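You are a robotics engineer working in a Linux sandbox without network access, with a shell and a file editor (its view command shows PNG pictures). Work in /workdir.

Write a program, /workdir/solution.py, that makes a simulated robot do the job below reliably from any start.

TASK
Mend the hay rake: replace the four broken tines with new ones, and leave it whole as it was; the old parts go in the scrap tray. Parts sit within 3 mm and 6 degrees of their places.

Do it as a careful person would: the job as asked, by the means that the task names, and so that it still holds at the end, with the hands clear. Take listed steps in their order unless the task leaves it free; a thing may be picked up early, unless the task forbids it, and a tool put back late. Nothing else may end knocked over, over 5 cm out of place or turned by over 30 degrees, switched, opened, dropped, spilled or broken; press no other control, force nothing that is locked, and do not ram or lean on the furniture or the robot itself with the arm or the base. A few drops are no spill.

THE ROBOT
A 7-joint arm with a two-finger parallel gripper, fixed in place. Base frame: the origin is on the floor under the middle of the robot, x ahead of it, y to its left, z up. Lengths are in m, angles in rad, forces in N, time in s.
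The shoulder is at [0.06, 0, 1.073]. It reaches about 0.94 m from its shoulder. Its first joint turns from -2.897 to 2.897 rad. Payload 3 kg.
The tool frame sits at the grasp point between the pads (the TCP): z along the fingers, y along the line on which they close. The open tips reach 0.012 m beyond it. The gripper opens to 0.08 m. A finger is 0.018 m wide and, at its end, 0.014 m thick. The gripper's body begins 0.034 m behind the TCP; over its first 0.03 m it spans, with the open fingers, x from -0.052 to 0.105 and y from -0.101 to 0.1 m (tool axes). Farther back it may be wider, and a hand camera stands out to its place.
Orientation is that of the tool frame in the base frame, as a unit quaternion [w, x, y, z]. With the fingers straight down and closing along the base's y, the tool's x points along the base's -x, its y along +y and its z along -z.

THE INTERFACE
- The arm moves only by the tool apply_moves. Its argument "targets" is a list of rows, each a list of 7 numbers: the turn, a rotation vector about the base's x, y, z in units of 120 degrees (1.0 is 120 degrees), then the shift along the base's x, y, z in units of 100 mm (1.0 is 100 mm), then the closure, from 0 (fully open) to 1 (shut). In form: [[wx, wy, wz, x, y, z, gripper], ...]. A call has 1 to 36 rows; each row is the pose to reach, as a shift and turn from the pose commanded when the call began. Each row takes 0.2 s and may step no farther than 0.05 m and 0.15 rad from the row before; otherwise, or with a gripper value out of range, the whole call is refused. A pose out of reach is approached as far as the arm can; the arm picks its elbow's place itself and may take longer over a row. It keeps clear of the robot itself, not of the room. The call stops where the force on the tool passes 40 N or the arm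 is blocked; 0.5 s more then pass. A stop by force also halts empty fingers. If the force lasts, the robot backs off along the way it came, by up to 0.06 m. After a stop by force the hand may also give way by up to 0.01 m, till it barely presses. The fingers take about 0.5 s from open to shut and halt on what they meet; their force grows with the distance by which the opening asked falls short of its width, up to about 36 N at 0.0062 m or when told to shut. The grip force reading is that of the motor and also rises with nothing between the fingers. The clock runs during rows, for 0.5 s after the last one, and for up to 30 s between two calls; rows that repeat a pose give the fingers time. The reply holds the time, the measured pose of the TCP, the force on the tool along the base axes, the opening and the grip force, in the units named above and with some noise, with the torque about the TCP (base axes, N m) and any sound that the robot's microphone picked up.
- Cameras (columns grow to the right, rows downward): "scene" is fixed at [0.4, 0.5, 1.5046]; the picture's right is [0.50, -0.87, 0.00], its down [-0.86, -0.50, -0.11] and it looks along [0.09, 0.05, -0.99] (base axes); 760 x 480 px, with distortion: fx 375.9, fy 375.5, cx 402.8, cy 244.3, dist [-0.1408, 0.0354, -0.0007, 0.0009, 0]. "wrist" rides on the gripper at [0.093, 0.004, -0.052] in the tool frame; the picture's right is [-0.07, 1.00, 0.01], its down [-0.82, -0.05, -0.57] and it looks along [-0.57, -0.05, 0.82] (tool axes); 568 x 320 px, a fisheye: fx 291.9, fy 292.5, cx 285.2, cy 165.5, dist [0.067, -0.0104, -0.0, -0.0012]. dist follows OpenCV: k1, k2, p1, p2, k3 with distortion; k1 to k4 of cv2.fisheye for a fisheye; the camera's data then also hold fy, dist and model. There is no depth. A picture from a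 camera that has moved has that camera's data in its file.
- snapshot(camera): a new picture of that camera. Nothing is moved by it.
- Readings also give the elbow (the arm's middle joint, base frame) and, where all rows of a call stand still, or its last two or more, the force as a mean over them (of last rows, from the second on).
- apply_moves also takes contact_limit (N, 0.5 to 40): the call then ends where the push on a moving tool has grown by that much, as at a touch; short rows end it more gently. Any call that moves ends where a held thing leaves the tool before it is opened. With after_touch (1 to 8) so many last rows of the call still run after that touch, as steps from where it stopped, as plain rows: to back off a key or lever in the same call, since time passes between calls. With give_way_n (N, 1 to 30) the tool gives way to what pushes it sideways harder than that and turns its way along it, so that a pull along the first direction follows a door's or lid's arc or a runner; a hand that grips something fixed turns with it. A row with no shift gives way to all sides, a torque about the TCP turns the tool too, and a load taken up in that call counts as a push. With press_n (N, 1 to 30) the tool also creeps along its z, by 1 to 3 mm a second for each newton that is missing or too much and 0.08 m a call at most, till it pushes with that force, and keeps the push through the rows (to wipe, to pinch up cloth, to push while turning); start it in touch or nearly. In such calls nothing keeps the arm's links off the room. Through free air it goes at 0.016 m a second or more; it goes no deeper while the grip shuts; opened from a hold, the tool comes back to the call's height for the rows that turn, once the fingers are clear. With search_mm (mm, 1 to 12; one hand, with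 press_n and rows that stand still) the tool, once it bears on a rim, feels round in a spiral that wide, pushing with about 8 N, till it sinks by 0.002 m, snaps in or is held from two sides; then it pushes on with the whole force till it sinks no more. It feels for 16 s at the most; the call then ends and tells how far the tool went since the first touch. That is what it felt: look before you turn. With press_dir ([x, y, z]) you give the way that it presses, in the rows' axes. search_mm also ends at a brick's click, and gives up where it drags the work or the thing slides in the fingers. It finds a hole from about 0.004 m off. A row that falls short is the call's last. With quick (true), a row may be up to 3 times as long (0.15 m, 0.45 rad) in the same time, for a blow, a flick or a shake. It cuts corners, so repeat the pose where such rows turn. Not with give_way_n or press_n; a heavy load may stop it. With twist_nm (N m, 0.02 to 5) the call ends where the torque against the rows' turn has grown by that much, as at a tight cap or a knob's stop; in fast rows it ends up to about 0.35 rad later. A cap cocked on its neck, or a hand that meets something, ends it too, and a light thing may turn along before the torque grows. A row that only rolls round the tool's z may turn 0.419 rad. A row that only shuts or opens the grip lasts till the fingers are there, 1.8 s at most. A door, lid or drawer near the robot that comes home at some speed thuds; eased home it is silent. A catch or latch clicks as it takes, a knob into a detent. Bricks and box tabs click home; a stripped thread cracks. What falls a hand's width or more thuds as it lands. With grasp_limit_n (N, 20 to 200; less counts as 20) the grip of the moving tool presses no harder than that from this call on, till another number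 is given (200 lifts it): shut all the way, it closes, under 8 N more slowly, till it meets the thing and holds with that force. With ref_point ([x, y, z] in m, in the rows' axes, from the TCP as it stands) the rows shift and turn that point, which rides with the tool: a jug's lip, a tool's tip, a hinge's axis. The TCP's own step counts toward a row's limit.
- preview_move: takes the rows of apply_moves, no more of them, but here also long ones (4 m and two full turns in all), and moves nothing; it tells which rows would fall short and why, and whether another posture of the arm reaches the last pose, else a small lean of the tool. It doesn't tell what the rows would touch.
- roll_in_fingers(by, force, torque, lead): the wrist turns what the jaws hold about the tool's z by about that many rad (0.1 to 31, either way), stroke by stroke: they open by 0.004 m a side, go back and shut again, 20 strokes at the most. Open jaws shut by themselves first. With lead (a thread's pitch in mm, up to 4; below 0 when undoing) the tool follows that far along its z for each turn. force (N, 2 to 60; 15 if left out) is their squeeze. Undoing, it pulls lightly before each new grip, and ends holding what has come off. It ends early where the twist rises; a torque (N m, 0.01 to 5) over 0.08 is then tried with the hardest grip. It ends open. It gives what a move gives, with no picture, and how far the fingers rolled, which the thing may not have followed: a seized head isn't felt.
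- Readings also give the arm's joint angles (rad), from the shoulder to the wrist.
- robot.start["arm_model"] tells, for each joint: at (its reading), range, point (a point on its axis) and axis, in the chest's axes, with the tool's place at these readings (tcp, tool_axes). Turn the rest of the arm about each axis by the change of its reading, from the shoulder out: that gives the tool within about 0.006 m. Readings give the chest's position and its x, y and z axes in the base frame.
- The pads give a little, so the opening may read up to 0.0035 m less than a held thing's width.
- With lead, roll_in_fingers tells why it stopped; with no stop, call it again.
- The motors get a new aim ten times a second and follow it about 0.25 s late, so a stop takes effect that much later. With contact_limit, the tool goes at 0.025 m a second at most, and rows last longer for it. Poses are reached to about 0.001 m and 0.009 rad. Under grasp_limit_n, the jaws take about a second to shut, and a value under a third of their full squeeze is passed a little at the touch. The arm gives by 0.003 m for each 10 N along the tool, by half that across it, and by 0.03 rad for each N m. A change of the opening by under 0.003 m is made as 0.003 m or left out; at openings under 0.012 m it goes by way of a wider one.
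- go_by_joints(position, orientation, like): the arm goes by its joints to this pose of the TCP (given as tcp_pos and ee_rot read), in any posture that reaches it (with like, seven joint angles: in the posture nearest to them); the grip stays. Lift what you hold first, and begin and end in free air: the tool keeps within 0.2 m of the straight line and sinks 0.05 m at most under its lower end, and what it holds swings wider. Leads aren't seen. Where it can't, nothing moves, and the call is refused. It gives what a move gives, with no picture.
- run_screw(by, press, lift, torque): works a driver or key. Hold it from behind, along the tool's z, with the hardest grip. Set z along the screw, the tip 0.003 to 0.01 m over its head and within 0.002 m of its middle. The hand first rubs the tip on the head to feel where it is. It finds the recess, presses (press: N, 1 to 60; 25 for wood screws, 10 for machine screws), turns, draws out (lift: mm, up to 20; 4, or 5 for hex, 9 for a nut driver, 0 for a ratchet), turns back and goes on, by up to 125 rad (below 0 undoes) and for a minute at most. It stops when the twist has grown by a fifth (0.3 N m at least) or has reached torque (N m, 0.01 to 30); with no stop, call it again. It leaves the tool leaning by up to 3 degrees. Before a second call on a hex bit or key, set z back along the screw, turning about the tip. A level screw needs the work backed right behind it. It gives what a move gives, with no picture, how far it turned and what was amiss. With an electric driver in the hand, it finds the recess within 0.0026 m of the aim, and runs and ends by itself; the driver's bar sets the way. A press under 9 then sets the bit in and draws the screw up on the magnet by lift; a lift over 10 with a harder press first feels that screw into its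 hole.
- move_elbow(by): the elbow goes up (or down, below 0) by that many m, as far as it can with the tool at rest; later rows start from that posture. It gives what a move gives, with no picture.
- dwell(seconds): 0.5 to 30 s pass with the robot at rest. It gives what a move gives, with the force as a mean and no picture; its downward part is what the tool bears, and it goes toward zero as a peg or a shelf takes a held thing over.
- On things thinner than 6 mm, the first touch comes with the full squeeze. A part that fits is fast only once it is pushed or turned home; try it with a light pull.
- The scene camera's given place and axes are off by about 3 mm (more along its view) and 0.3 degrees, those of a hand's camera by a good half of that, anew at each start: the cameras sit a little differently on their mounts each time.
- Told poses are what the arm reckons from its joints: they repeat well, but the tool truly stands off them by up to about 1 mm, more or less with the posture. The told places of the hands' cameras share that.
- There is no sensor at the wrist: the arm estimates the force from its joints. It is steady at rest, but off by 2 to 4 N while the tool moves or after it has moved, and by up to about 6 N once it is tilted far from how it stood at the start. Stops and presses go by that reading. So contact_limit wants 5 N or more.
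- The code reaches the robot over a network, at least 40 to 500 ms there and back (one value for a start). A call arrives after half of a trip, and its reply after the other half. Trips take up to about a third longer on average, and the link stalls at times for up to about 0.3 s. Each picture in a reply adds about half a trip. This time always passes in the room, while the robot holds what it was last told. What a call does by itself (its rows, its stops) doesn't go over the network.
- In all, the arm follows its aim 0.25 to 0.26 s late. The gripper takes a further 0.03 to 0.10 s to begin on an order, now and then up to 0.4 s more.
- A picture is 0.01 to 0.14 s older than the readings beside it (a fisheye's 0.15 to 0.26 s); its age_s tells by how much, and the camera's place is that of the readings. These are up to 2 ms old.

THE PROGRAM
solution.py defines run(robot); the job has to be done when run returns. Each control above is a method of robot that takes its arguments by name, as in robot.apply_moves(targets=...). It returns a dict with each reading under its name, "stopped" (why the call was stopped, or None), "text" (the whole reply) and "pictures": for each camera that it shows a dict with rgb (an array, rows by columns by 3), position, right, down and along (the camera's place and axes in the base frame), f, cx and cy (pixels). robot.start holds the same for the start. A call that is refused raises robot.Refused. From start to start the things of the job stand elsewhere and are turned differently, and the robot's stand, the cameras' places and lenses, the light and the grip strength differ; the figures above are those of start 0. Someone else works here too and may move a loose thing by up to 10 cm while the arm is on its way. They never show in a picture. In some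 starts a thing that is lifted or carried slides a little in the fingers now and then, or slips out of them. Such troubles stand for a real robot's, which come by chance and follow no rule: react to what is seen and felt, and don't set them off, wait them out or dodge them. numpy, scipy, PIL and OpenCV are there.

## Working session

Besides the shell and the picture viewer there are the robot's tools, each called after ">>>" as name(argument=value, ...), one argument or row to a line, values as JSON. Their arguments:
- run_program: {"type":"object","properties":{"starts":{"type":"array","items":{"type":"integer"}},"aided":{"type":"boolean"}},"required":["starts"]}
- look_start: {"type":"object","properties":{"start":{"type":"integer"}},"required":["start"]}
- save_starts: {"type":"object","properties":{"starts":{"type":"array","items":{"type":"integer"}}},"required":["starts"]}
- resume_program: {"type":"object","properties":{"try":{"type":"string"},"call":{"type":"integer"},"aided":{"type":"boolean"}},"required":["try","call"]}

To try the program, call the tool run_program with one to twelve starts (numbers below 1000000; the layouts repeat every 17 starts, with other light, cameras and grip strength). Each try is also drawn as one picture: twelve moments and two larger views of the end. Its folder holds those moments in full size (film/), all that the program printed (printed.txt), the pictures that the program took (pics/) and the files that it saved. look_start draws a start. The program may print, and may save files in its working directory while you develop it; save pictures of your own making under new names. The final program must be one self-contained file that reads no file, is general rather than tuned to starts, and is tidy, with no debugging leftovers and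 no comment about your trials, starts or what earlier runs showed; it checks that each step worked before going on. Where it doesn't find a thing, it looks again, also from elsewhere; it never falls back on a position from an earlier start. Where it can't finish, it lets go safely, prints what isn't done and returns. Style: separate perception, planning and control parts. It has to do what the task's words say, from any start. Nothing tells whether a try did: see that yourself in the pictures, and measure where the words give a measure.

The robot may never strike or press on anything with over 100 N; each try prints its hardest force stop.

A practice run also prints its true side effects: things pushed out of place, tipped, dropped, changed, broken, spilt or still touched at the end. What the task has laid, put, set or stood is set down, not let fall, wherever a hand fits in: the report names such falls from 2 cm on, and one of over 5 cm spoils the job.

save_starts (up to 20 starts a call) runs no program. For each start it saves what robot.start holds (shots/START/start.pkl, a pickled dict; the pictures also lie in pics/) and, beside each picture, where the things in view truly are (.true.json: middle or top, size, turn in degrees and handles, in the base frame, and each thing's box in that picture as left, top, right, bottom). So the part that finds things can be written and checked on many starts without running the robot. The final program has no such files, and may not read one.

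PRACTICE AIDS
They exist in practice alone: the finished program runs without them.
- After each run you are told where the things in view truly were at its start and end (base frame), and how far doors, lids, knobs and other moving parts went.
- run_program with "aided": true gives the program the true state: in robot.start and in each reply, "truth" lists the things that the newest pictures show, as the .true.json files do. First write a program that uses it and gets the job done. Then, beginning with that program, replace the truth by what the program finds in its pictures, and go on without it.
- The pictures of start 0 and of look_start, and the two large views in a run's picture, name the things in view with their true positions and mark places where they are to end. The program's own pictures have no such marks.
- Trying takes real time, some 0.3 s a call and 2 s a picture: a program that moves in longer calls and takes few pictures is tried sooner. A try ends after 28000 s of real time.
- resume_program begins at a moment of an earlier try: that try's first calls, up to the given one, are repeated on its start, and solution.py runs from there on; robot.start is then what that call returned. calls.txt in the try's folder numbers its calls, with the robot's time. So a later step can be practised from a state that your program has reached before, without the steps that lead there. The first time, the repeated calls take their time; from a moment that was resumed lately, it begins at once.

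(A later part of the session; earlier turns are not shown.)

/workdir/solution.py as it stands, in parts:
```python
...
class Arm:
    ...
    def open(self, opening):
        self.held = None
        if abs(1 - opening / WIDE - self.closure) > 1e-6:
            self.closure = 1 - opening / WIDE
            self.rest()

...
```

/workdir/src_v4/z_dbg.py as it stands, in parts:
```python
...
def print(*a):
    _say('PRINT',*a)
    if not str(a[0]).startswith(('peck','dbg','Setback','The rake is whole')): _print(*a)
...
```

>>> run_program(
  starts=[306,307,308,309,310,311,312,313,314],
)

```text
start 306: the program ran to its end; ended at 526 s after 357 calls; force stops 0; side effects: none; picture: runs/026_start306/film.png
truly, at the start (base frame, m): tine middle [0.436, 0.743, 0.807], turned -54.0 degrees; tine middle [0.531, 0.345, 0.794], turned 27.0 degrees; tine middle [0.483, 0.679, 0.807], turned -54.0 degrees; tine middle [0.507, 0.647, 0.807], turned -54.0 degrees; tine middle [0.568, 0.324, 0.794], turned 33.0 degrees; tine middle [0.605, 0.303, 0.794], turned 0.0 degrees; tine middle [0.578, 0.551, 0.807], turned -54.0 degrees; tine middle [0.601, 0.519, 0.807], turned -54.0 degrees; tine middle [0.625, 0.487, 0.807], turned -54.0 degrees; tine middle [0.642, 0.282, 0.794], turned -30.0 degrees; tine middle [0.672, 0.423, 0.807], turned -54.0 degrees; tine middle [0.696, 0.39, 0.807], turned -54.0 degrees; broken tine middle [0.46, 0.711, 0.788], turned -54.0 degrees; broken tine middle [0.531, 0.615, 0.788], turned -54.0 degrees; broken tine middle [0.554, 0.583, 0.788], turned -54.0 degrees; broken tine middle [0.649, 0.455, 0.788], turned -54.0 degrees
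truly, at the end (base frame, m): tine middle [0.436, 0.743, 0.807], turned -54.0 degrees; tine middle [0.649, 0.455, 0.807], turned 67.0 degrees; tine middle [0.483, 0.679, 0.807], turned -54.0 degrees; tine middle [0.507, 0.647, 0.807], turned -54.0 degrees; tine middle [0.554, 0.583, 0.807], turned 83.0 degrees; tine middle [0.531, 0.615, 0.807], turned 47.0 degrees; tine middle [0.578, 0.551, 0.807], turned -54.0 degrees; tine middle [0.601, 0.519, 0.807], turned -54.0 degrees; tine middle [0.625, 0.487, 0.807], turned -54.0 degrees; tine middle [0.46, 0.711, 0.807], turned 34.0 degrees; tine middle [0.672, 0.423, 0.807], turned -54.0 degrees; tine middle [0.696, 0.39, 0.807], turned -54.0 degrees; broken tine middle [0.479, 0.482, 0.746], turned -33.0 degrees; broken tine middle [0.451, 0.534, 0.746], turned 38.0 degrees; broken tine middle [0.406, 0.462, 0.746], turned -127.0 degrees; broken tine middle [0.409, 0.489, 0.746], turned 40.0 degrees
The rake is whole and the old parts are in the tray.

start 307: the program ran to its end; ended at 686 s after 337 calls; force stops 0; side effects: none; picture: runs/026_start307/film.png
truly, at the start (base frame, m): tine middle [0.215, 0.76, 0.819], turned -45.0 degrees; tine middle [0.437, 0.373, 0.805], turned 41.0 degrees; tine middle [0.27, 0.704, 0.819], turned -45.0 degrees; tine middle [0.297, 0.676, 0.819], turned -45.0 degrees; tine middle [0.473, 0.352, 0.805], turned 126.0 degrees; tine middle [0.509, 0.33, 0.805], turned 83.0 degrees; tine middle [0.38, 0.592, 0.819], turned -45.0 degrees; tine middle [0.407, 0.565, 0.819], turned -45.0 degrees; tine middle [0.435, 0.537, 0.819], turned -45.0 degrees; tine middle [0.545, 0.309, 0.805], turned -177.0 degrees; tine middle [0.49, 0.481, 0.819], turned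 -45.0 degrees; tine middle [0.517, 0.453, 0.819], turned -45.0 degrees; broken tine middle [0.242, 0.732, 0.8], turned -45.0 degrees; broken tine middle [0.325, 0.648, 0.8], turned -45.0 degrees; broken tine middle [0.352, 0.62, 0.8], turned -45.0 degrees; broken tine middle [0.462, 0.509, 0.8], turned -45.0 degrees
truly, at the end (base frame, m): tine middle [0.215, 0.76, 0.819], turned -45.0 degrees; tine middle [0.462, 0.509, 0.819], turned 80.0 degrees; tine middle [0.27, 0.704, 0.819], turned -45.0 degrees; tine middle [0.297, 0.676, 0.819], turned -45.0 degrees; tine middle [0.352, 0.62, 0.819], turned -176.0 degrees; tine middle [0.325, 0.648, 0.819], turned 144.0 degrees; tine middle [0.38, 0.592, 0.819], turned -45.0 degrees; tine middle [0.407, 0.565, 0.819], turned -45.0 degrees; tine middle [0.435, 0.537, 0.819], turned -45.0 degrees; tine middle [0.242, 0.732, 0.819], turned -117.0 degrees; tine middle [0.49, 0.481, 0.819], turned -45.0 degrees; tine middle [0.517, 0.453, 0.819], turned -45.0 degrees; broken tine middle [0.066, 0.65, 0.758], turned 60.0 degrees; broken tine middle [0.029, 0.705, 0.758], turned -65.0 degrees; broken tine middle [0.017, 0.714, 0.758], turned 117.0 degrees; broken tine middle [0.036, 0.695, 0.758], turned 118.0 degrees
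The rake is whole and the old parts are in the tray.

start 308: the program ran to its end; ended at 632 s after 386 calls; force stops 1, the hardest at 40 N; side effects: none; picture: runs/026_start308/film.png
truly, at the start (base frame, m): tine middle [0.395, 0.677, 0.823], turned -59.0 degrees; tine middle [0.438, 0.321, 0.81], turned 130.0 degrees; tine middle [0.437, 0.606, 0.823], turned -59.0 degrees; tine middle [0.459, 0.57, 0.823], turned -59.0 degrees; tine middle [0.456, 0.28, 0.81], turned -156.0 degrees; tine middle [0.474, 0.24, 0.81], turned 10.0 degrees; tine middle [0.522, 0.464, 0.823], turned -59.0 degrees; tine middle [0.543, 0.428, 0.823], turned -59.0 degrees; tine middle [0.564, 0.393, 0.823], turned -59.0 degrees; tine middle [0.492, 0.199, 0.81], turned -57.0 degrees; tine middle [0.607, 0.322, 0.823], turned -59.0 degrees; tine middle [0.628, 0.286, 0.823], turned -59.0 degrees; broken tine middle [0.416, 0.642, 0.803], turned -59.0 degrees; broken tine middle [0.48, 0.535, 0.803], turned -59.0 degrees; broken tine middle [0.501, 0.499, 0.803], turned -59.0 degrees; broken tine middle [0.586, 0.357, 0.803], turned -59.0 degrees
truly, at the end (base frame, m): tine middle [0.395, 0.677, 0.823], turned -59.0 degrees; tine middle [0.416, 0.642, 0.823], turned 143.0 degrees; tine middle [0.437, 0.606, 0.823], turned -59.0 degrees; tine middle [0.459, 0.57, 0.823], turned -59.0 degrees; tine middle [0.48, 0.535, 0.823], turned -139.0 degrees; tine middle [0.501, 0.499, 0.823], turned 23.0 degrees; tine middle [0.522, 0.464, 0.823], turned -59.0 degrees; tine middle [0.543, 0.428, 0.823], turned -59.0 degrees; tine middle [0.564, 0.393, 0.823], turned -59.0 degrees; tine middle [0.586, 0.357, 0.823], turned -12.0 degrees; tine middle [0.607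, 0.322, 0.823], turned -59.0 degrees; tine middle [0.628, 0.286, 0.823], turned -59.0 degrees; broken tine middle [0.31, 0.483, 0.76], turned 176.0 degrees; broken tine middle [0.347, 0.427, 0.76], turned -107.0 degrees; broken tine middle [0.37, 0.483, 0.76], turned -105.0 degrees; broken tine middle [0.365, 0.471, 0.76], turned 75.0 degrees
The rake is whole and the old parts are in the tray.

start 309: the program ran to its end; ended at 510 s after 346 calls; force stops 0; side effects: none; picture: runs/026_start309/film.png
truly, at the start (base frame, m): tine middle [0.189, 0.732, 0.814], turned -46.0 degrees; tine middle [0.364, 0.332, 0.801], turned -88.0 degrees; tine middle [0.243, 0.677, 0.814], turned -46.0 degrees; tine middle [0.27, 0.649, 0.814], turned -46.0 degrees; tine middle [0.383, 0.295, 0.801], turned 42.0 degrees; tine middle [0.401, 0.257, 0.801], turned -37.0 degrees; tine middle [0.351, 0.565, 0.814], turned -46.0 degrees; tine middle [0.378, 0.537, 0.814], turned -46.0 degrees; tine middle [0.405, 0.51, 0.814], turned -46.0 degrees; tine middle [0.419, 0.22, 0.801], turned 18.0 degrees; tine middle [0.459, 0.454, 0.814], turned -46.0 degrees; tine middle [0.486, 0.426, 0.814], turned -46.0 degrees; broken tine middle [0.216, 0.705, 0.795], turned -46.0 degrees; broken tine middle [0.297, 0.621, 0.795], turned -46.0 degrees; broken tine middle [0.324, 0.593, 0.795], turned -46.0 degrees; broken tine middle [0.432, 0.482, 0.795], turned -46.0 degrees
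truly, at the end (base frame, m): tine middle [0.189, 0.732, 0.814], turned -46.0 degrees; tine middle [0.216, 0.705, 0.814], turned -62.0 degrees; tine middle [0.243, 0.677, 0.814], turned -46.0 degrees; tine middle [0.27, 0.649, 0.814], turned -46.0 degrees; tine middle [0.297, 0.621, 0.814], turned 66.0 degrees; tine middle [0.324, 0.593, 0.814], turned -12.0 degrees; tine middle [0.351, 0.565, 0.814], turned -46.0 degrees; tine middle [0.378, 0.537, 0.814], turned -46.0 degrees; tine middle [0.405, 0.51, 0.814], turned -46.0 degrees; tine middle [0.432, 0.482, 0.814], turned 75.0 degrees; tine middle [0.459, 0.454, 0.814], turned -46.0 degrees; tine middle [0.486, 0.426, 0.814], turned -46.0 degrees; broken tine middle [0.161, 0.564, 0.754], turned 28.0 degrees; broken tine middle [0.125, 0.606, 0.754], turned -47.0 degrees; broken tine middle [0.188, 0.572, 0.754], turned -114.0 degrees; broken tine middle [0.136, 0.59, 0.754], turned 156.0 degrees
The rake is whole and the old parts are in the tray.

start 310: the program ran to its end; ended at 509 s after 348 calls; force stops 0; side effects: none; picture: runs/026_start310/film.png
truly, at the start (base frame, m): tine middle [0.317, 0.79, 0.807], turned -51.0 degrees; tine middle [0.446, 0.432, 0.794], turned -152.0 degrees; tine middle [0.368, 0.727, 0.807], turned -51.0 degrees; tine middle [0.393, 0.696, 0.807], turned -51.0 degrees; tine middle [0.459, 0.39, 0.794], turned 2.0 degrees; tine middle [0.471, 0.349, 0.794], turned 172.0 degrees; tine middle [0.469, 0.601, 0.807], turned -51.0 degrees; tine middle [0.494, 0.57, 0.807], turned -51.0 degrees; tine middle [0.519, 0.538, 0.807], turned -51.0 degrees; tine middle [0.483, 0.308, 0.794], turned -128.0 degrees; tine middle [0.569, 0.475, 0.807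], turned -51.0 degrees; tine middle [0.595, 0.444, 0.807], turned -51.0 degrees; broken tine middle [0.343, 0.759, 0.788], turned -51.0 degrees; broken tine middle [0.418, 0.664, 0.788], turned -51.0 degrees; broken tine middle [0.443, 0.633, 0.788], turned -51.0 degrees; broken tine middle [0.544, 0.507, 0.788], turned -51.0 degrees
truly, at the end (base frame, m): tine middle [0.317, 0.79, 0.807], turned -51.0 degrees; tine middle [0.343, 0.759, 0.807], turned -126.0 degrees; tine middle [0.368, 0.727, 0.807], turned -51.0 degrees; tine middle [0.393, 0.696, 0.807], turned -51.0 degrees; tine middle [0.418, 0.664, 0.807], turned 33.0 degrees; tine middle [0.443, 0.633, 0.807], turned -163.0 degrees; tine middle [0.469, 0.601, 0.807], turned -51.0 degrees; tine middle [0.494, 0.57, 0.807], turned -51.0 degrees; tine middle [0.519, 0.538, 0.807], turned -51.0 degrees; tine middle [0.544, 0.507, 0.807], turned -72.0 degrees; tine middle [0.569, 0.475, 0.807], turned -51.0 degrees; tine middle [0.595, 0.444, 0.807], turned -51.0 degrees; broken tine middle [0.271, 0.658, 0.745], turned 172.0 degrees; broken tine middle [0.199, 0.608, 0.745], turned -128.0 degrees; broken tine middle [0.229, 0.634, 0.745], turned 50.0 degrees; broken tine middle [0.235, 0.646, 0.745], turned 49.0 degrees
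The rake is whole and the old parts are in the tray.

start 311: the program ran to its end; ended at 520 s after 339 calls; force stops 0; side effects: none; picture: runs/026_start311/film.png
truly, at the start (base frame, m): tine middle [0.328, 0.79, 0.808], turned -43.0 degrees; tine middle [0.508, 0.395, 0.795], turned 150.0 degrees; tine middle [0.385, 0.737, 0.808], turned -43.0 degrees; tine middle [0.414, 0.711, 0.808], turned -43.0 degrees; tine middle [0.543, 0.372, 0.795], turned 71.0 degrees; tine middle [0.578, 0.349, 0.795], turned 96.0 degrees; tine middle [0.5, 0.631, 0.808], turned -43.0 degrees; tine middle [0.528, 0.605, 0.808], turned -43.0 degrees; tine middle [0.557, 0.578, 0.808], turned -43.0 degrees; tine middle [0.613, 0.326, 0.795], turned 13.0 degrees; tine middle [0.614, 0.525, 0.808], turned -43.0 degrees; tine middle [0.643, 0.499, 0.808], turned -43.0 degrees; broken tine middle [0.357, 0.764, 0.789], turned -43.0 degrees; broken tine middle [0.443, 0.684, 0.789], turned -43.0 degrees; broken tine middle [0.471, 0.658, 0.789], turned -43.0 degrees; broken tine middle [0.586, 0.552, 0.789], turned -43.0 degrees
truly, at the end (base frame, m): tine middle [0.328, 0.79, 0.808], turned -43.0 degrees; tine middle [0.586, 0.552, 0.808], turned 115.0 degrees; tine middle [0.385, 0.737, 0.808], turned -43.0 degrees; tine middle [0.414, 0.711, 0.808], turned -43.0 degrees; tine middle [0.471, 0.658, 0.808], turned 135.0 degrees; tine middle [0.443, 0.684, 0.808], turned 165.0 degrees; tine middle [0.5, 0.631, 0.808], turned -43.0 degrees; tine middle [0.528, 0.605, 0.808], turned -43.0 degrees; tine middle [0.557, 0.578, 0.808], turned -43.0 degrees; tine middle [0.357, 0.764, 0.808], turned 127.0 degrees; tine middle [0.614, 0.525, 0.808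], turned -43.0 degrees; tine middle [0.643, 0.499, 0.808], turned -43.0 degrees; broken tine middle [0.296, 0.678, 0.748], turned 163.0 degrees; broken tine middle [0.27, 0.702, 0.748], turned 163.0 degrees; broken tine middle [0.314, 0.643, 0.748], turned 132.0 degrees; broken tine middle [0.305, 0.652, 0.748], turned 132.0 degrees
The rake is whole and the old parts are in the tray.

start 312: the program ran to its end; ended at 649 s after 372 calls; force stops 0; side effects: none; picture: runs/026_start312/film.png
truly, at the start (base frame, m): tine middle [0.418, 0.745, 0.808], turned -59.0 degrees; tine middle [0.497, 0.257, 0.794], turned -121.0 degrees; tine middle [0.461, 0.674, 0.808], turned -59.0 degrees; tine middle [0.482, 0.638, 0.808], turned -59.0 degrees; tine middle [0.521, 0.219, 0.794], turned 124.0 degrees; tine middle [0.545, 0.182, 0.794], turned -74.0 degrees; tine middle [0.545, 0.53, 0.808], turned -59.0 degrees; tine middle [0.566, 0.495, 0.808], turned -59.0 degrees; tine middle [0.587, 0.459, 0.808], turned -59.0 degrees; tine middle [0.569, 0.144, 0.794], turned 100.0 degrees; tine middle [0.63, 0.387, 0.808], turned -59.0 degrees; tine middle [0.651, 0.351, 0.808], turned -59.0 degrees; broken tine middle [0.44, 0.709, 0.788], turned -59.0 degrees; broken tine middle [0.503, 0.602, 0.788], turned -59.0 degrees; broken tine middle [0.524, 0.566, 0.788], turned -59.0 degrees; broken tine middle [0.609, 0.423, 0.788], turned -59.0 degrees
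truly, at the end (base frame, m): tine middle [0.418, 0.745, 0.808], turned -59.0 degrees; tine middle [0.609, 0.423, 0.808], turned -81.0 degrees; tine middle [0.461, 0.674, 0.808], turned -59.0 degrees; tine middle [0.482, 0.638, 0.808], turned -59.0 degrees; tine middle [0.524, 0.566, 0.808], turned -168.0 degrees; tine middle [0.503, 0.602, 0.808], turned -12.0 degrees; tine middle [0.545, 0.53, 0.808], turned -59.0 degrees; tine middle [0.566, 0.495, 0.808], turned -59.0 degrees; tine middle [0.587, 0.459, 0.808], turned -59.0 degrees; tine middle [0.44, 0.709, 0.808], turned -157.0 degrees; tine middle [0.63, 0.387, 0.808], turned -59.0 degrees; tine middle [0.651, 0.351, 0.808], turned -59.0 degrees; broken tine middle [0.437, 0.527, 0.744], turned 153.0 degrees; broken tine middle [0.414, 0.549, 0.744], turned 124.0 degrees; broken tine middle [0.445, 0.472, 0.744], turned -72.0 degrees; broken tine middle [0.464, 0.498, 0.744], turned 79.0 degrees
The rake is whole and the old parts are in the tray.

start 313: the program ran to its end; ended at 529 s after 336 calls; force stops 0; side effects: none; picture: runs/026_start313/film.png
truly, at the start (base frame, m): tine middle [0.435, 0.655, 0.803], turned -54.0 degrees; tine middle [0.514, 0.208, 0.79], turned 120.0 degrees; tine middle [0.483, 0.59, 0.803], turned -54.0 degrees; tine middle [0.507, 0.558, 0.803], turned -54.0 degrees; tine middle [0.555, 0.193, 0.79], turned 122.0 degrees; tine middle [0.595, 0.178, 0.79], turned -138.0 degrees; tine middle [0.578, 0.46, 0.803], turned -54.0 degrees; tine middle [0.602, 0.428, 0.803], turned -54.0 degrees; tine middle [0.626, 0.395, 0.803], turned -54.0 degrees; tine middle [0.635, 0.162, 0.79], turned -50.0 degrees; tine middle [0.673, 0.33, 0.803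], turned -54.0 degrees; tine middle [0.697, 0.297, 0.803], turned -54.0 degrees; broken tine middle [0.459, 0.623, 0.783], turned -54.0 degrees; broken tine middle [0.53, 0.525, 0.783], turned -54.0 degrees; broken tine middle [0.554, 0.493, 0.783], turned -54.0 degrees; broken tine middle [0.649, 0.363, 0.783], turned -54.0 degrees
truly, at the end (base frame, m): tine middle [0.435, 0.655, 0.803], turned -54.0 degrees; tine middle [0.649, 0.363, 0.803], turned 92.0 degrees; tine middle [0.483, 0.59, 0.803], turned -54.0 degrees; tine middle [0.507, 0.558, 0.803], turned -54.0 degrees; tine middle [0.554, 0.493, 0.803], turned 177.0 degrees; tine middle [0.53, 0.525, 0.803], turned -78.0 degrees; tine middle [0.578, 0.46, 0.803], turned -54.0 degrees; tine middle [0.602, 0.428, 0.803], turned -54.0 degrees; tine middle [0.626, 0.395, 0.803], turned -54.0 degrees; tine middle [0.459, 0.623, 0.803], turned 11.0 degrees; tine middle [0.673, 0.33, 0.803], turned -54.0 degrees; tine middle [0.697, 0.297, 0.803], turned -54.0 degrees; broken tine middle [0.297, 0.573, 0.741], turned 31.0 degrees; broken tine middle [0.257, 0.621, 0.741], turned 121.0 degrees; broken tine middle [0.316, 0.591, 0.741], turned 46.0 degrees; broken tine middle [0.269, 0.555, 0.741], turned 31.0 degrees
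The rake is whole and the old parts are in the tray.

start 314: the program ran to its end; ended at 656 s after 348 calls; force stops 0; side effects: none; picture: runs/026_start314/film.png
truly, at the start (base frame, m): tine middle [0.492, 0.625, 0.817], turned -58.0 degrees; tine middle [0.545, 0.205, 0.804], turned 178.0 degrees; tine middle [0.534, 0.559, 0.817], turned -58.0 degrees; tine middle [0.555, 0.526, 0.817], turned -58.0 degrees; tine middle [0.583, 0.187, 0.804], turned -180.0 degrees; tine middle [0.621, 0.169, 0.804], turned 151.0 degrees; tine middle [0.618, 0.427, 0.817], turned -58.0 degrees; tine middle [0.639, 0.394, 0.817], turned -58.0 degrees; tine middle [0.66, 0.361, 0.817], turned -58.0 degrees; tine middle [0.659, 0.151, 0.804], turned -54.0 degrees; tine middle [0.702, 0.295, 0.817], turned -58.0 degrees; tine middle [0.723, 0.262, 0.817], turned -58.0 degrees; broken tine middle [0.513, 0.592, 0.798], turned -58.0 degrees; broken tine middle [0.576, 0.493, 0.798], turned -58.0 degrees; broken tine middle [0.597, 0.46, 0.798], turned -58.0 degrees; broken tine middle [0.681, 0.328, 0.798], turned -58.0 degrees
truly, at the end (base frame, m): tine middle [0.492, 0.625, 0.817], turned -58.0 degrees; tine middle [0.681, 0.328, 0.817], turned 145.0 degrees; tine middle [0.534, 0.559, 0.817], turned -58.0 degrees; tine middle [0.555, 0.526, 0.817], turned -58.0 degrees; tine middle [0.597, 0.46, 0.817], turned -126.0 degrees; tine middle [0.576, 0.493, 0.817], turned -151.0 degrees; tine middle [0.618, 0.427, 0.817], turned -58.0 degrees; tine middle [0.639, 0.394, 0.817], turned -58.0 degrees; tine middle [0.66, 0.361, 0.817], turned -58.0 degrees; tine middle [0.513, 0.592, 0.817], turned 11.0 degrees; tine middle [0.702, 0.295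, 0.817], turned -58.0 degrees; tine middle [0.723, 0.262, 0.817], turned -58.0 degrees; broken tine middle [0.371, 0.611, 0.757], turned 56.0 degrees; broken tine middle [0.34, 0.651, 0.757], turned 106.0 degrees; broken tine middle [0.396, 0.627, 0.757], turned 76.0 degrees; broken tine middle [0.371, 0.572, 0.757], turned 75.0 degrees
The rake is whole and the old parts are in the tray.
```

```bash
cd /workdir && ls && md5sum solution.py && wc -l solution.py && python3 -c "import ast;ast.parse(open('solution.py').read());print('ok')"
```

```text
base.py
build.sh
cam.py
clr.py
clr2.py
d1.py
e1.py
e2.py
e3.py
e4.py
e5.py
e6.py
ed.py
exph.py
f_drop.py
f_move.py
f_slide.py
ld.py
m1.py
m2.py
mont.py
pics
runs
shots
sm.py
solution.py
src
src_v1
src_v2
src_v3
src_v4
st.py
start0
t1.py
t2.py
t366.py
t_ff.py
t_ff2.py
t_nu.py
t_nu2.py
t_pick.py
t_see.py
t_see2.py
t_tilt.py
tr.sh
v
vl.py
z.py
d818ad674887557e6c30214d21374f58  solution.py
1638 solution.py
ok
```

>>> run_program(
  starts=[315,316,317,318,319,320,321,322],
)

```text
start 315: the program ran to its end; ended at 535 s after 353 calls; force stops 0; side effects: none; picture: runs/027_start315/film.png
truly, at the start (base frame, m): tine middle [0.212, 0.687, 0.8], turned -38.0 degrees; tine middle [0.4, 0.28, 0.787], turned 51.0 degrees; tine middle [0.274, 0.639, 0.8], turned -38.0 degrees; tine middle [0.305, 0.616, 0.8], turned -38.0 degrees; tine middle [0.44, 0.294, 0.787], turned -3.0 degrees; tine middle [0.479, 0.307, 0.787], turned 150.0 degrees; tine middle [0.397, 0.544, 0.8], turned -38.0 degrees; tine middle [0.428, 0.52, 0.8], turned -38.0 degrees; tine middle [0.459, 0.497, 0.8], turned -38.0 degrees; tine middle [0.519, 0.32, 0.787], turned 101.0 degrees; tine middle [0.521, 0.449, 0.8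], turned -38.0 degrees; tine middle [0.552, 0.425, 0.8], turned -38.0 degrees; broken tine middle [0.243, 0.663, 0.781], turned -38.0 degrees; broken tine middle [0.336, 0.592, 0.781], turned -38.0 degrees; broken tine middle [0.367, 0.568, 0.781], turned -38.0 degrees; broken tine middle [0.49, 0.473, 0.781], turned -38.0 degrees
truly, at the end (base frame, m): tine middle [0.212, 0.687, 0.8], turned -38.0 degrees; tine middle [0.49, 0.473, 0.8], turned 20.0 degrees; tine middle [0.274, 0.639, 0.8], turned -38.0 degrees; tine middle [0.305, 0.616, 0.8], turned -38.0 degrees; tine middle [0.367, 0.568, 0.8], turned 50.0 degrees; tine middle [0.336, 0.592, 0.8], turned -150.0 degrees; tine middle [0.397, 0.544, 0.8], turned -38.0 degrees; tine middle [0.428, 0.52, 0.8], turned -38.0 degrees; tine middle [0.459, 0.497, 0.8], turned -38.0 degrees; tine middle [0.243, 0.663, 0.8], turned 159.0 degrees; tine middle [0.521, 0.449, 0.8], turned -38.0 degrees; tine middle [0.552, 0.425, 0.8], turned -38.0 degrees; broken tine middle [0.263, 0.457, 0.74], turned -118.0 degrees; broken tine middle [0.245, 0.534, 0.74], turned 109.0 degrees; broken tine middle [0.287, 0.468, 0.74], turned -131.0 degrees; broken tine middle [0.243, 0.516, 0.74], turned -71.0 degrees
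The rake is whole and the old parts are in the tray.

start 316: the program ran to its end; ended at 625 s after 369 calls; force stops 1, the hardest at 40 N; side effects: none; picture: runs/027_start316/film.png
truly, at the start (base frame, m): tine middle [0.513, 0.618, 0.812], turned -58.0 degrees; tine middle [0.621, 0.235, 0.798], turned 174.0 degrees; tine middle [0.555, 0.549, 0.812], turned -58.0 degrees; tine middle [0.577, 0.514, 0.812], turned -58.0 degrees; tine middle [0.652, 0.205, 0.798], turned 161.0 degrees; tine middle [0.684, 0.175, 0.798], turned 8.0 degrees; tine middle [0.641, 0.41, 0.812], turned -58.0 degrees; tine middle [0.662, 0.376, 0.812], turned -58.0 degrees; tine middle [0.684, 0.341, 0.812], turned -58.0 degrees; tine middle [0.716, 0.146, 0.798], turned 35.0 degrees; tine middle [0.727, 0.272, 0.812], turned -58.0 degrees; tine middle [0.748, 0.237, 0.812], turned -58.0 degrees; broken tine middle [0.534, 0.583, 0.792], turned -58.0 degrees; broken tine middle [0.598, 0.479, 0.792], turned -58.0 degrees; broken tine middle [0.62, 0.445, 0.792], turned -58.0 degrees; broken tine middle [0.705, 0.306, 0.792], turned -58.0 degrees
truly, at the end (base frame, m): tine middle [0.513, 0.618, 0.812], turned -58.0 degrees; tine middle [0.705, 0.306, 0.812], turned 145.0 degrees; tine middle [0.555, 0.549, 0.812], turned -58.0 degrees; tine middle [0.577, 0.514, 0.812], turned -58.0 degrees; tine middle [0.62, 0.445, 0.812], turned -136.0 degrees; tine middle [0.598, 0.479, 0.812], turned 63.0 degrees; tine middle [0.641, 0.41, 0.812], turned -58.0 degrees; tine middle [0.662, 0.376, 0.812], turned -58.0 degrees; tine middle [0.684, 0.341, 0.812], turned -58.0 degrees; tine middle [0.534, 0.583, 0.812], turned 98.0 degrees; tine middle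 [0.727, 0.272, 0.812], turned -58.0 degrees; tine middle [0.748, 0.237, 0.812], turned -58.0 degrees; broken tine middle [0.417, 0.466, 0.749], turned -152.0 degrees; broken tine middle [0.416, 0.518, 0.749], turned 62.0 degrees; broken tine middle [0.461, 0.445, 0.749], turned -133.0 degrees; broken tine middle [0.464, 0.482, 0.749], turned 77.0 degrees
The rake is whole and the old parts are in the tray.

start 317: the program ran to its end; ended at 483 s after 326 calls; force stops 0; side effects: none; picture: runs/027_start317/film.png
truly, at the start (base frame, m): tine middle [0.233, 0.738, 0.813], turned -42.0 degrees; tine middle [0.429, 0.444, 0.8], turned -43.0 degrees; tine middle [0.291, 0.686, 0.813], turned -42.0 degrees; tine middle [0.321, 0.66, 0.813], turned -42.0 degrees; tine middle [0.457, 0.413, 0.8], turned 139.0 degrees; tine middle [0.485, 0.381, 0.8], turned 130.0 degrees; tine middle [0.408, 0.583, 0.813], turned -42.0 degrees; tine middle [0.437, 0.557, 0.813], turned -42.0 degrees; tine middle [0.467, 0.531, 0.813], turned -42.0 degrees; tine middle [0.513, 0.35, 0.8], turned -72.0 degrees; tine middle [0.525, 0.479, 0.813], turned -42.0 degrees; tine middle [0.554, 0.453, 0.813], turned -42.0 degrees; broken tine middle [0.262, 0.712, 0.794], turned -42.0 degrees; broken tine middle [0.35, 0.634, 0.794], turned -42.0 degrees; broken tine middle [0.379, 0.609, 0.794], turned -42.0 degrees; broken tine middle [0.496, 0.505, 0.794], turned -42.0 degrees
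truly, at the end (base frame, m): tine middle [0.233, 0.738, 0.813], turned -42.0 degrees; tine middle [0.262, 0.712, 0.813], turned -28.0 degrees; tine middle [0.291, 0.686, 0.813], turned -42.0 degrees; tine middle [0.321, 0.66, 0.813], turned -42.0 degrees; tine middle [0.35, 0.634, 0.813], turned 154.0 degrees; tine middle [0.379, 0.609, 0.813], turned 147.0 degrees; tine middle [0.408, 0.583, 0.813], turned -42.0 degrees; tine middle [0.437, 0.557, 0.813], turned -42.0 degrees; tine middle [0.467, 0.531, 0.813], turned -42.0 degrees; tine middle [0.496, 0.505, 0.813], turned -23.0 degrees; tine middle [0.525, 0.479, 0.813], turned -42.0 degrees; tine middle [0.554, 0.453, 0.813], turned -42.0 degrees; broken tine middle [0.245, 0.538, 0.752], turned 69.0 degrees; broken tine middle [0.245, 0.574, 0.753], turned 70.0 degrees; broken tine middle [0.246, 0.502, 0.752], turned -95.0 degrees; broken tine middle [0.244, 0.526, 0.753], turned 70.0 degrees
The rake is whole and the old parts are in the tray.

start 318: the program ran to its end; ended at 514 s after 339 calls; force stops 0; side effects: none; picture: runs/027_start318/film.png
truly, at the start (base frame, m): tine middle [0.339, 0.725, 0.81], turned -50.0 degrees; tine middle [0.449, 0.402, 0.797], turned 51.0 degrees; tine middle [0.391, 0.663, 0.81], turned -50.0 degrees; tine middle [0.416, 0.632, 0.81], turned -50.0 degrees; tine middle [0.466, 0.362, 0.797], turned 77.0 degrees; tine middle [0.483, 0.323, 0.797], turned -62.0 degrees; tine middle [0.493, 0.54, 0.81], turned -50.0 degrees; tine middle [0.519, 0.509, 0.81], turned -50.0 degrees; tine middle [0.545, 0.478, 0.81], turned -50.0 degrees; tine middle [0.5, 0.283, 0.797], turned -155.0 degrees; tine middle [0.596, 0.417, 0.81], turned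 -50.0 degrees; tine middle [0.622, 0.386, 0.81], turned -50.0 degrees; broken tine middle [0.365, 0.694, 0.791], turned -50.0 degrees; broken tine middle [0.442, 0.601, 0.791], turned -50.0 degrees; broken tine middle [0.468, 0.571, 0.791], turned -50.0 degrees; broken tine middle [0.571, 0.448, 0.791], turned -50.0 degrees
truly, at the end (base frame, m): tine middle [0.339, 0.725, 0.81], turned -50.0 degrees; tine middle [0.365, 0.694, 0.81], turned 74.0 degrees; tine middle [0.391, 0.663, 0.81], turned -50.0 degrees; tine middle [0.416, 0.632, 0.81], turned -50.0 degrees; tine middle [0.442, 0.601, 0.81], turned 101.0 degrees; tine middle [0.468, 0.571, 0.81], turned -39.0 degrees; tine middle [0.493, 0.54, 0.81], turned -50.0 degrees; tine middle [0.519, 0.509, 0.81], turned -50.0 degrees; tine middle [0.545, 0.478, 0.81], turned -50.0 degrees; tine middle [0.571, 0.448, 0.81], turned -109.0 degrees; tine middle [0.596, 0.417, 0.81], turned -50.0 degrees; tine middle [0.622, 0.386, 0.81], turned -50.0 degrees; broken tine middle [0.289, 0.545, 0.748], turned 23.0 degrees; broken tine middle [0.262, 0.588, 0.748], turned 126.0 degrees; broken tine middle [0.334, 0.531, 0.748], turned 37.0 degrees; broken tine middle [0.323, 0.526, 0.748], turned -143.0 degrees
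The rake is whole and the old parts are in the tray.

start 319: the program ran to its end; ended at 514 s after 344 calls; force stops 0; side effects: none; picture: runs/027_start319/film.png
truly, at the start (base frame, m): tine middle [0.131, 0.796, 0.814], turned -33.0 degrees; tine middle [0.458, 0.456, 0.8], turned -25.0 degrees; tine middle [0.198, 0.753, 0.814], turned -33.0 degrees; tine middle [0.232, 0.731, 0.814], turned -33.0 degrees; tine middle [0.499, 0.444, 0.8], turned -104.0 degrees; tine middle [0.541, 0.433, 0.8], turned -70.0 degrees; tine middle [0.333, 0.667, 0.814], turned -33.0 degrees; tine middle [0.367, 0.645, 0.814], turned -33.0 degrees; tine middle [0.401, 0.624, 0.814], turned -33.0 degrees; tine middle [0.582, 0.422, 0.8], turned -29.0 degrees; tine middle [0.468, 0.581, 0.814], turned -33.0 degrees; tine middle [0.502, 0.559, 0.814], turned -33.0 degrees; broken tine middle [0.164, 0.775, 0.794], turned -33.0 degrees; broken tine middle [0.266, 0.71, 0.794], turned -33.0 degrees; broken tine middle [0.299, 0.688, 0.794], turned -33.0 degrees; broken tine middle [0.434, 0.602, 0.794], turned -33.0 degrees
truly, at the end (base frame, m): tine middle [0.131, 0.796, 0.814], turned -33.0 degrees; tine middle [0.434, 0.602, 0.814], turned 16.0 degrees; tine middle [0.198, 0.753, 0.814], turned -33.0 degrees; tine middle [0.232, 0.731, 0.814], turned -33.0 degrees; tine middle [0.299, 0.688, 0.814], turned -43.0 degrees; tine middle [0.266, 0.71, 0.814], turned -12.0 degrees; tine middle [0.333, 0.667, 0.814], turned -33.0 degrees; tine middle [0.367, 0.645, 0.814], turned -33.0 degrees; tine middle [0.401, 0.624, 0.814], turned -33.0 degrees; tine middle [0.164, 0.775, 0.814], turned 41.0 degrees; tine middle [0.468, 0.581, 0.814],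 turned -33.0 degrees; tine middle [0.502, 0.559, 0.814], turned -33.0 degrees; broken tine middle [0.273, 0.529, 0.752], turned -24.0 degrees; broken tine middle [0.265, 0.552, 0.752], turned 127.0 degrees; broken tine middle [0.335, 0.493, 0.753], turned 156.0 degrees; broken tine middle [0.285, 0.479, 0.752], turned 18.0 degrees
The rake is whole and the old parts are in the tray.

start 320: the program ran to its end; ended at 513 s after 335 calls; force stops 0; side effects: none; picture: runs/027_start320/film.png
truly, at the start (base frame, m): tine middle [0.387, 0.647, 0.802], turned -51.0 degrees; tine middle [0.563, 0.275, 0.789], turned -44.0 degrees; tine middle [0.437, 0.585, 0.802], turned -51.0 degrees; tine middle [0.462, 0.554, 0.802], turned -51.0 degrees; tine middle [0.572, 0.233, 0.789], turned -8.0 degrees; tine middle [0.581, 0.192, 0.789], turned 114.0 degrees; tine middle [0.537, 0.462, 0.802], turned -51.0 degrees; tine middle [0.562, 0.431, 0.802], turned -51.0 degrees; tine middle [0.587, 0.4, 0.802], turned -51.0 degrees; tine middle [0.59, 0.15, 0.789], turned 164.0 degrees; tine middle [0.636, 0.339, 0.802], turned -51.0 degrees; tine middle [0.661, 0.308, 0.802], turned -51.0 degrees; broken tine middle [0.412, 0.616, 0.783], turned -51.0 degrees; broken tine middle [0.487, 0.523, 0.783], turned -51.0 degrees; broken tine middle [0.512, 0.493, 0.783], turned -51.0 degrees; broken tine middle [0.611, 0.37, 0.783], turned -51.0 degrees
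truly, at the end (base frame, m): tine middle [0.387, 0.647, 0.802], turned -51.0 degrees; tine middle [0.412, 0.616, 0.802], turned -13.0 degrees; tine middle [0.437, 0.585, 0.802], turned -51.0 degrees; tine middle [0.462, 0.554, 0.802], turned -51.0 degrees; tine middle [0.487, 0.523, 0.802], turned 24.0 degrees; tine middle [0.512, 0.493, 0.802], turned 144.0 degrees; tine middle [0.537, 0.462, 0.802], turned -51.0 degrees; tine middle [0.562, 0.431, 0.802], turned -51.0 degrees; tine middle [0.587, 0.4, 0.802], turned -51.0 degrees; tine middle [0.611, 0.37, 0.802], turned 149.0 degrees; tine middle [0.636, 0.339, 0.802], turned -51.0 degrees; tine middle [0.661, 0.308, 0.802], turned -51.0 degrees; broken tine middle [0.46, 0.365, 0.741], turned 61.0 degrees; broken tine middle [0.439, 0.33, 0.741], turned 64.0 degrees; broken tine middle [0.472, 0.396, 0.741], turned 65.0 degrees; broken tine middle [0.452, 0.352, 0.741], turned 64.0 degrees
The rake is whole and the old parts are in the tray.

start 321: the program ran to its end; ended at 504 s after 346 calls; force stops 0; side effects: none; picture: runs/027_start321/film.png
truly, at the start (base frame, m): tine middle [0.466, 0.644, 0.807], turned -59.0 degrees; tine middle [0.491, 0.238, 0.794], turned 3.0 degrees; tine middle [0.506, 0.577, 0.807], turned -59.0 degrees; tine middle [0.526, 0.544, 0.807], turned -59.0 degrees; tine middle [0.516, 0.205, 0.794], turned 81.0 degrees; tine middle [0.541, 0.171, 0.794], turned 32.0 degrees; tine middle [0.587, 0.443, 0.807], turned -59.0 degrees; tine middle [0.607, 0.409, 0.807], turned -59.0 degrees; tine middle [0.627, 0.376, 0.807], turned -59.0 degrees; tine middle [0.566, 0.137, 0.794], turned 169.0 degrees; tine middle [0.668, 0.308, 0.807], turned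 -59.0 degrees; tine middle [0.688, 0.275, 0.807], turned -59.0 degrees; broken tine middle [0.486, 0.611, 0.788], turned -59.0 degrees; broken tine middle [0.546, 0.51, 0.788], turned -59.0 degrees; broken tine middle [0.567, 0.476, 0.788], turned -59.0 degrees; broken tine middle [0.647, 0.342, 0.788], turned -59.0 degrees
truly, at the end (base frame, m): tine middle [0.466, 0.644, 0.807], turned -59.0 degrees; tine middle [0.647, 0.342, 0.807], turned -37.0 degrees; tine middle [0.506, 0.577, 0.807], turned -59.0 degrees; tine middle [0.526, 0.544, 0.807], turned -59.0 degrees; tine middle [0.567, 0.476, 0.807], turned 155.0 degrees; tine middle [0.546, 0.51, 0.807], turned 100.0 degrees; tine middle [0.587, 0.443, 0.807], turned -59.0 degrees; tine middle [0.607, 0.409, 0.807], turned -59.0 degrees; tine middle [0.627, 0.376, 0.807], turned -59.0 degrees; tine middle [0.486, 0.611, 0.807], turned -119.0 degrees; tine middle [0.668, 0.308, 0.807], turned -59.0 degrees; tine middle [0.688, 0.275, 0.807], turned -59.0 degrees; broken tine middle [0.388, 0.548, 0.747], turned -129.0 degrees; broken tine middle [0.322, 0.545, 0.747], turned -7.0 degrees; broken tine middle [0.372, 0.539, 0.747], turned -116.0 degrees; broken tine middle [0.346, 0.493, 0.747], turned 67.0 degrees
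The rake is whole and the old parts are in the tray.

start 322: the program ran to its end; ended at 532 s after 339 calls; force stops 0; side effects: none; picture: runs/027_start322/film.png
truly, at the start (base frame, m): tine middle [0.385, 0.604, 0.812], turned -59.0 degrees; tine middle [0.359, 0.229, 0.798], turned 39.0 degrees; tine middle [0.426, 0.537, 0.812], turned -59.0 degrees; tine middle [0.446, 0.503, 0.812], turned -59.0 degrees; tine middle [0.378, 0.192, 0.798], turned -179.0 degrees; tine middle [0.397, 0.154, 0.798], turned -177.0 degrees; tine middle [0.506, 0.403, 0.812], turned -59.0 degrees; tine middle [0.527, 0.369, 0.812], turned -59.0 degrees; tine middle [0.547, 0.336, 0.812], turned -59.0 degrees; tine middle [0.416, 0.117, 0.798], turned 177.0 degrees; tine middle [0.587, 0.269, 0.812], turned -59.0 degrees; tine middle [0.608, 0.235, 0.812], turned -59.0 degrees; broken tine middle [0.405, 0.57, 0.792], turned -59.0 degrees; broken tine middle [0.466, 0.47, 0.792], turned -59.0 degrees; broken tine middle [0.486, 0.436, 0.792], turned -59.0 degrees; broken tine middle [0.567, 0.302, 0.792], turned -59.0 degrees
truly, at the end (base frame, m): tine middle [0.385, 0.604, 0.812], turned -59.0 degrees; tine middle [0.405, 0.57, 0.812], turned 49.0 degrees; tine middle [0.426, 0.537, 0.812], turned -59.0 degrees; tine middle [0.446, 0.503, 0.812], turned -59.0 degrees; tine middle [0.466, 0.47, 0.812], turned -167.0 degrees; tine middle [0.486, 0.436, 0.812], turned -96.0 degrees; tine middle [0.506, 0.403, 0.812], turned -59.0 degrees; tine middle [0.527, 0.369, 0.812], turned -59.0 degrees; tine middle [0.547, 0.336, 0.812], turned -59.0 degrees; tine middle [0.567, 0.302, 0.812], turned 147.0 degrees; tine middle [0.587, 0.269,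 0.812], turned -59.0 degrees; tine middle [0.608, 0.235, 0.812], turned -59.0 degrees; broken tine middle [0.332, 0.428, 0.751], turned -176.0 degrees; broken tine middle [0.284, 0.478, 0.751], turned -17.0 degrees; broken tine middle [0.277, 0.419, 0.751], turned 167.0 degrees; broken tine middle [0.289, 0.411, 0.751], turned 167.0 degrees
The rake is whole and the old parts are in the tray.
```

View /workdir/runs/027_start316/film.png

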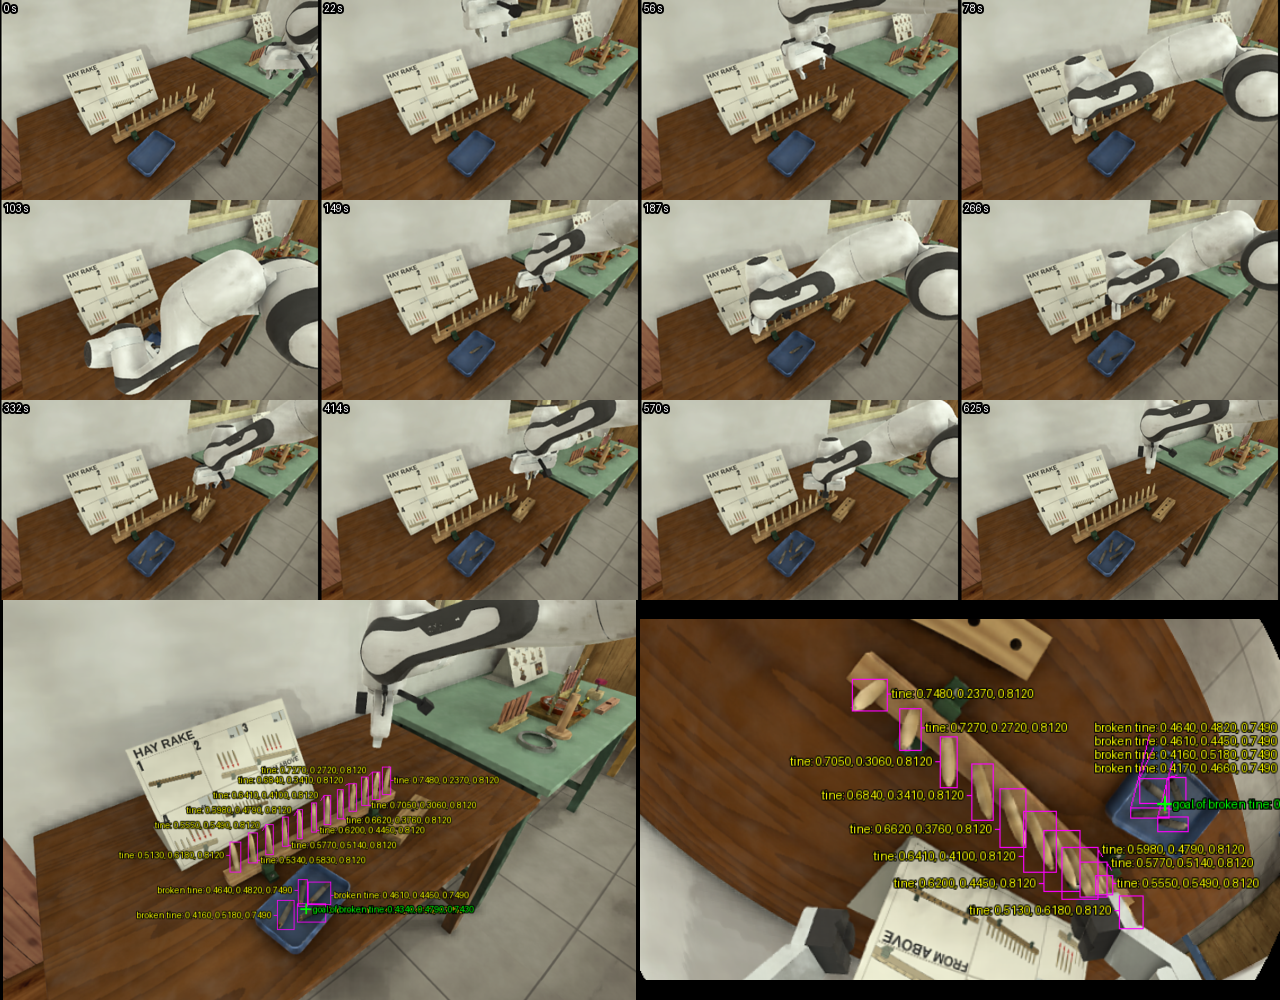

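```bash
cd /workdir && md5sum solution.py && grep -nE "open\(|pickle|truth|np\.load|imwrite|imread|\.save\(|trace|DEBUG|TODO|start [0-9]|trial|earlier run" solution.py; echo "--- imports"; grep -nE "^(import|from) " solution.py; echo "--- printed"; for d in runs/026_start3* runs/027_start3*; do echo "$d: $(cat $d/printed.txt | tr '\n' '|')"; done; echo '--- force stops'; ls runs/027_start316; grep -niE "stop|force" runs/027_start316/calls.txt | head -10; head -5 runs/027_start316/calls.txt
```

```text
d818ad674887557e6c30214d21374f58  solution.py
1086:    def open(self, opening):
1098:            self.open(NARROW)
1183:            arm.open(WIDE)
1200:        arm.open(WIDE)
1336:        arm.open(opening)
1353:            arm.open(NARROW)
1363:            arm.open(NARROW)
1495:            arm.open(NARROW)
1559:        self.arm.open(NARROW)
--- imports
6:from collections import Counter
7:from contextlib import suppress
8:from dataclasses import dataclass, field, replace
9:from itertools import islice, product
11:import cv2
12:import numpy as np
13:from scipy.ndimage import gaussian_filter1d, uniform_filter1d
14:from scipy.optimize import least_squares
15:from scipy.spatial import cKDTree
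16:from scipy.spatial.transform import Rotation
--- printed
runs/026_start306: The rake is whole and the old parts are in the tray.|
runs/026_start307: The rake is whole and the old parts are in the tray.|
runs/026_start308: The rake is whole and the old parts are in the tray.|
runs/026_start309: The rake is whole and the old parts are in the tray.|
runs/026_start310: The rake is whole and the old parts are in the tray.|
runs/026_start311: The rake is whole and the old parts are in the tray.|
runs/026_start312: The rake is whole and the old parts are in the tray.|
runs/026_start313: The rake is whole and the old parts are in the tray.|
runs/026_start314: The rake is whole and the old parts are in the tray.|
runs/027_start315: The rake is whole and the old parts are in the tray.|
runs/027_start316: The rake is whole and the old parts are in the tray.|
runs/027_start317: The rake is whole and the old parts are in the tray.|
runs/027_start318: The rake is whole and the old parts are in the tray.|
runs/027_start319: The rake is whole and the old parts are in the tray.|
runs/027_start320: The rake is whole and the old parts are in the tray.|
runs/027_start321: The rake is whole and the old parts are in the tray.|
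runs/027_start322: The rake is whole and the old parts are in the tray.|
--- force stops
calls.txt
film
film.png
pics
printed.txt
solution.py
1 0.8 s apply_moves
2 2.4 s apply_moves
3 4.2 s apply_moves
4 5.1 s apply_moves
5 5.4 s snapshot
```

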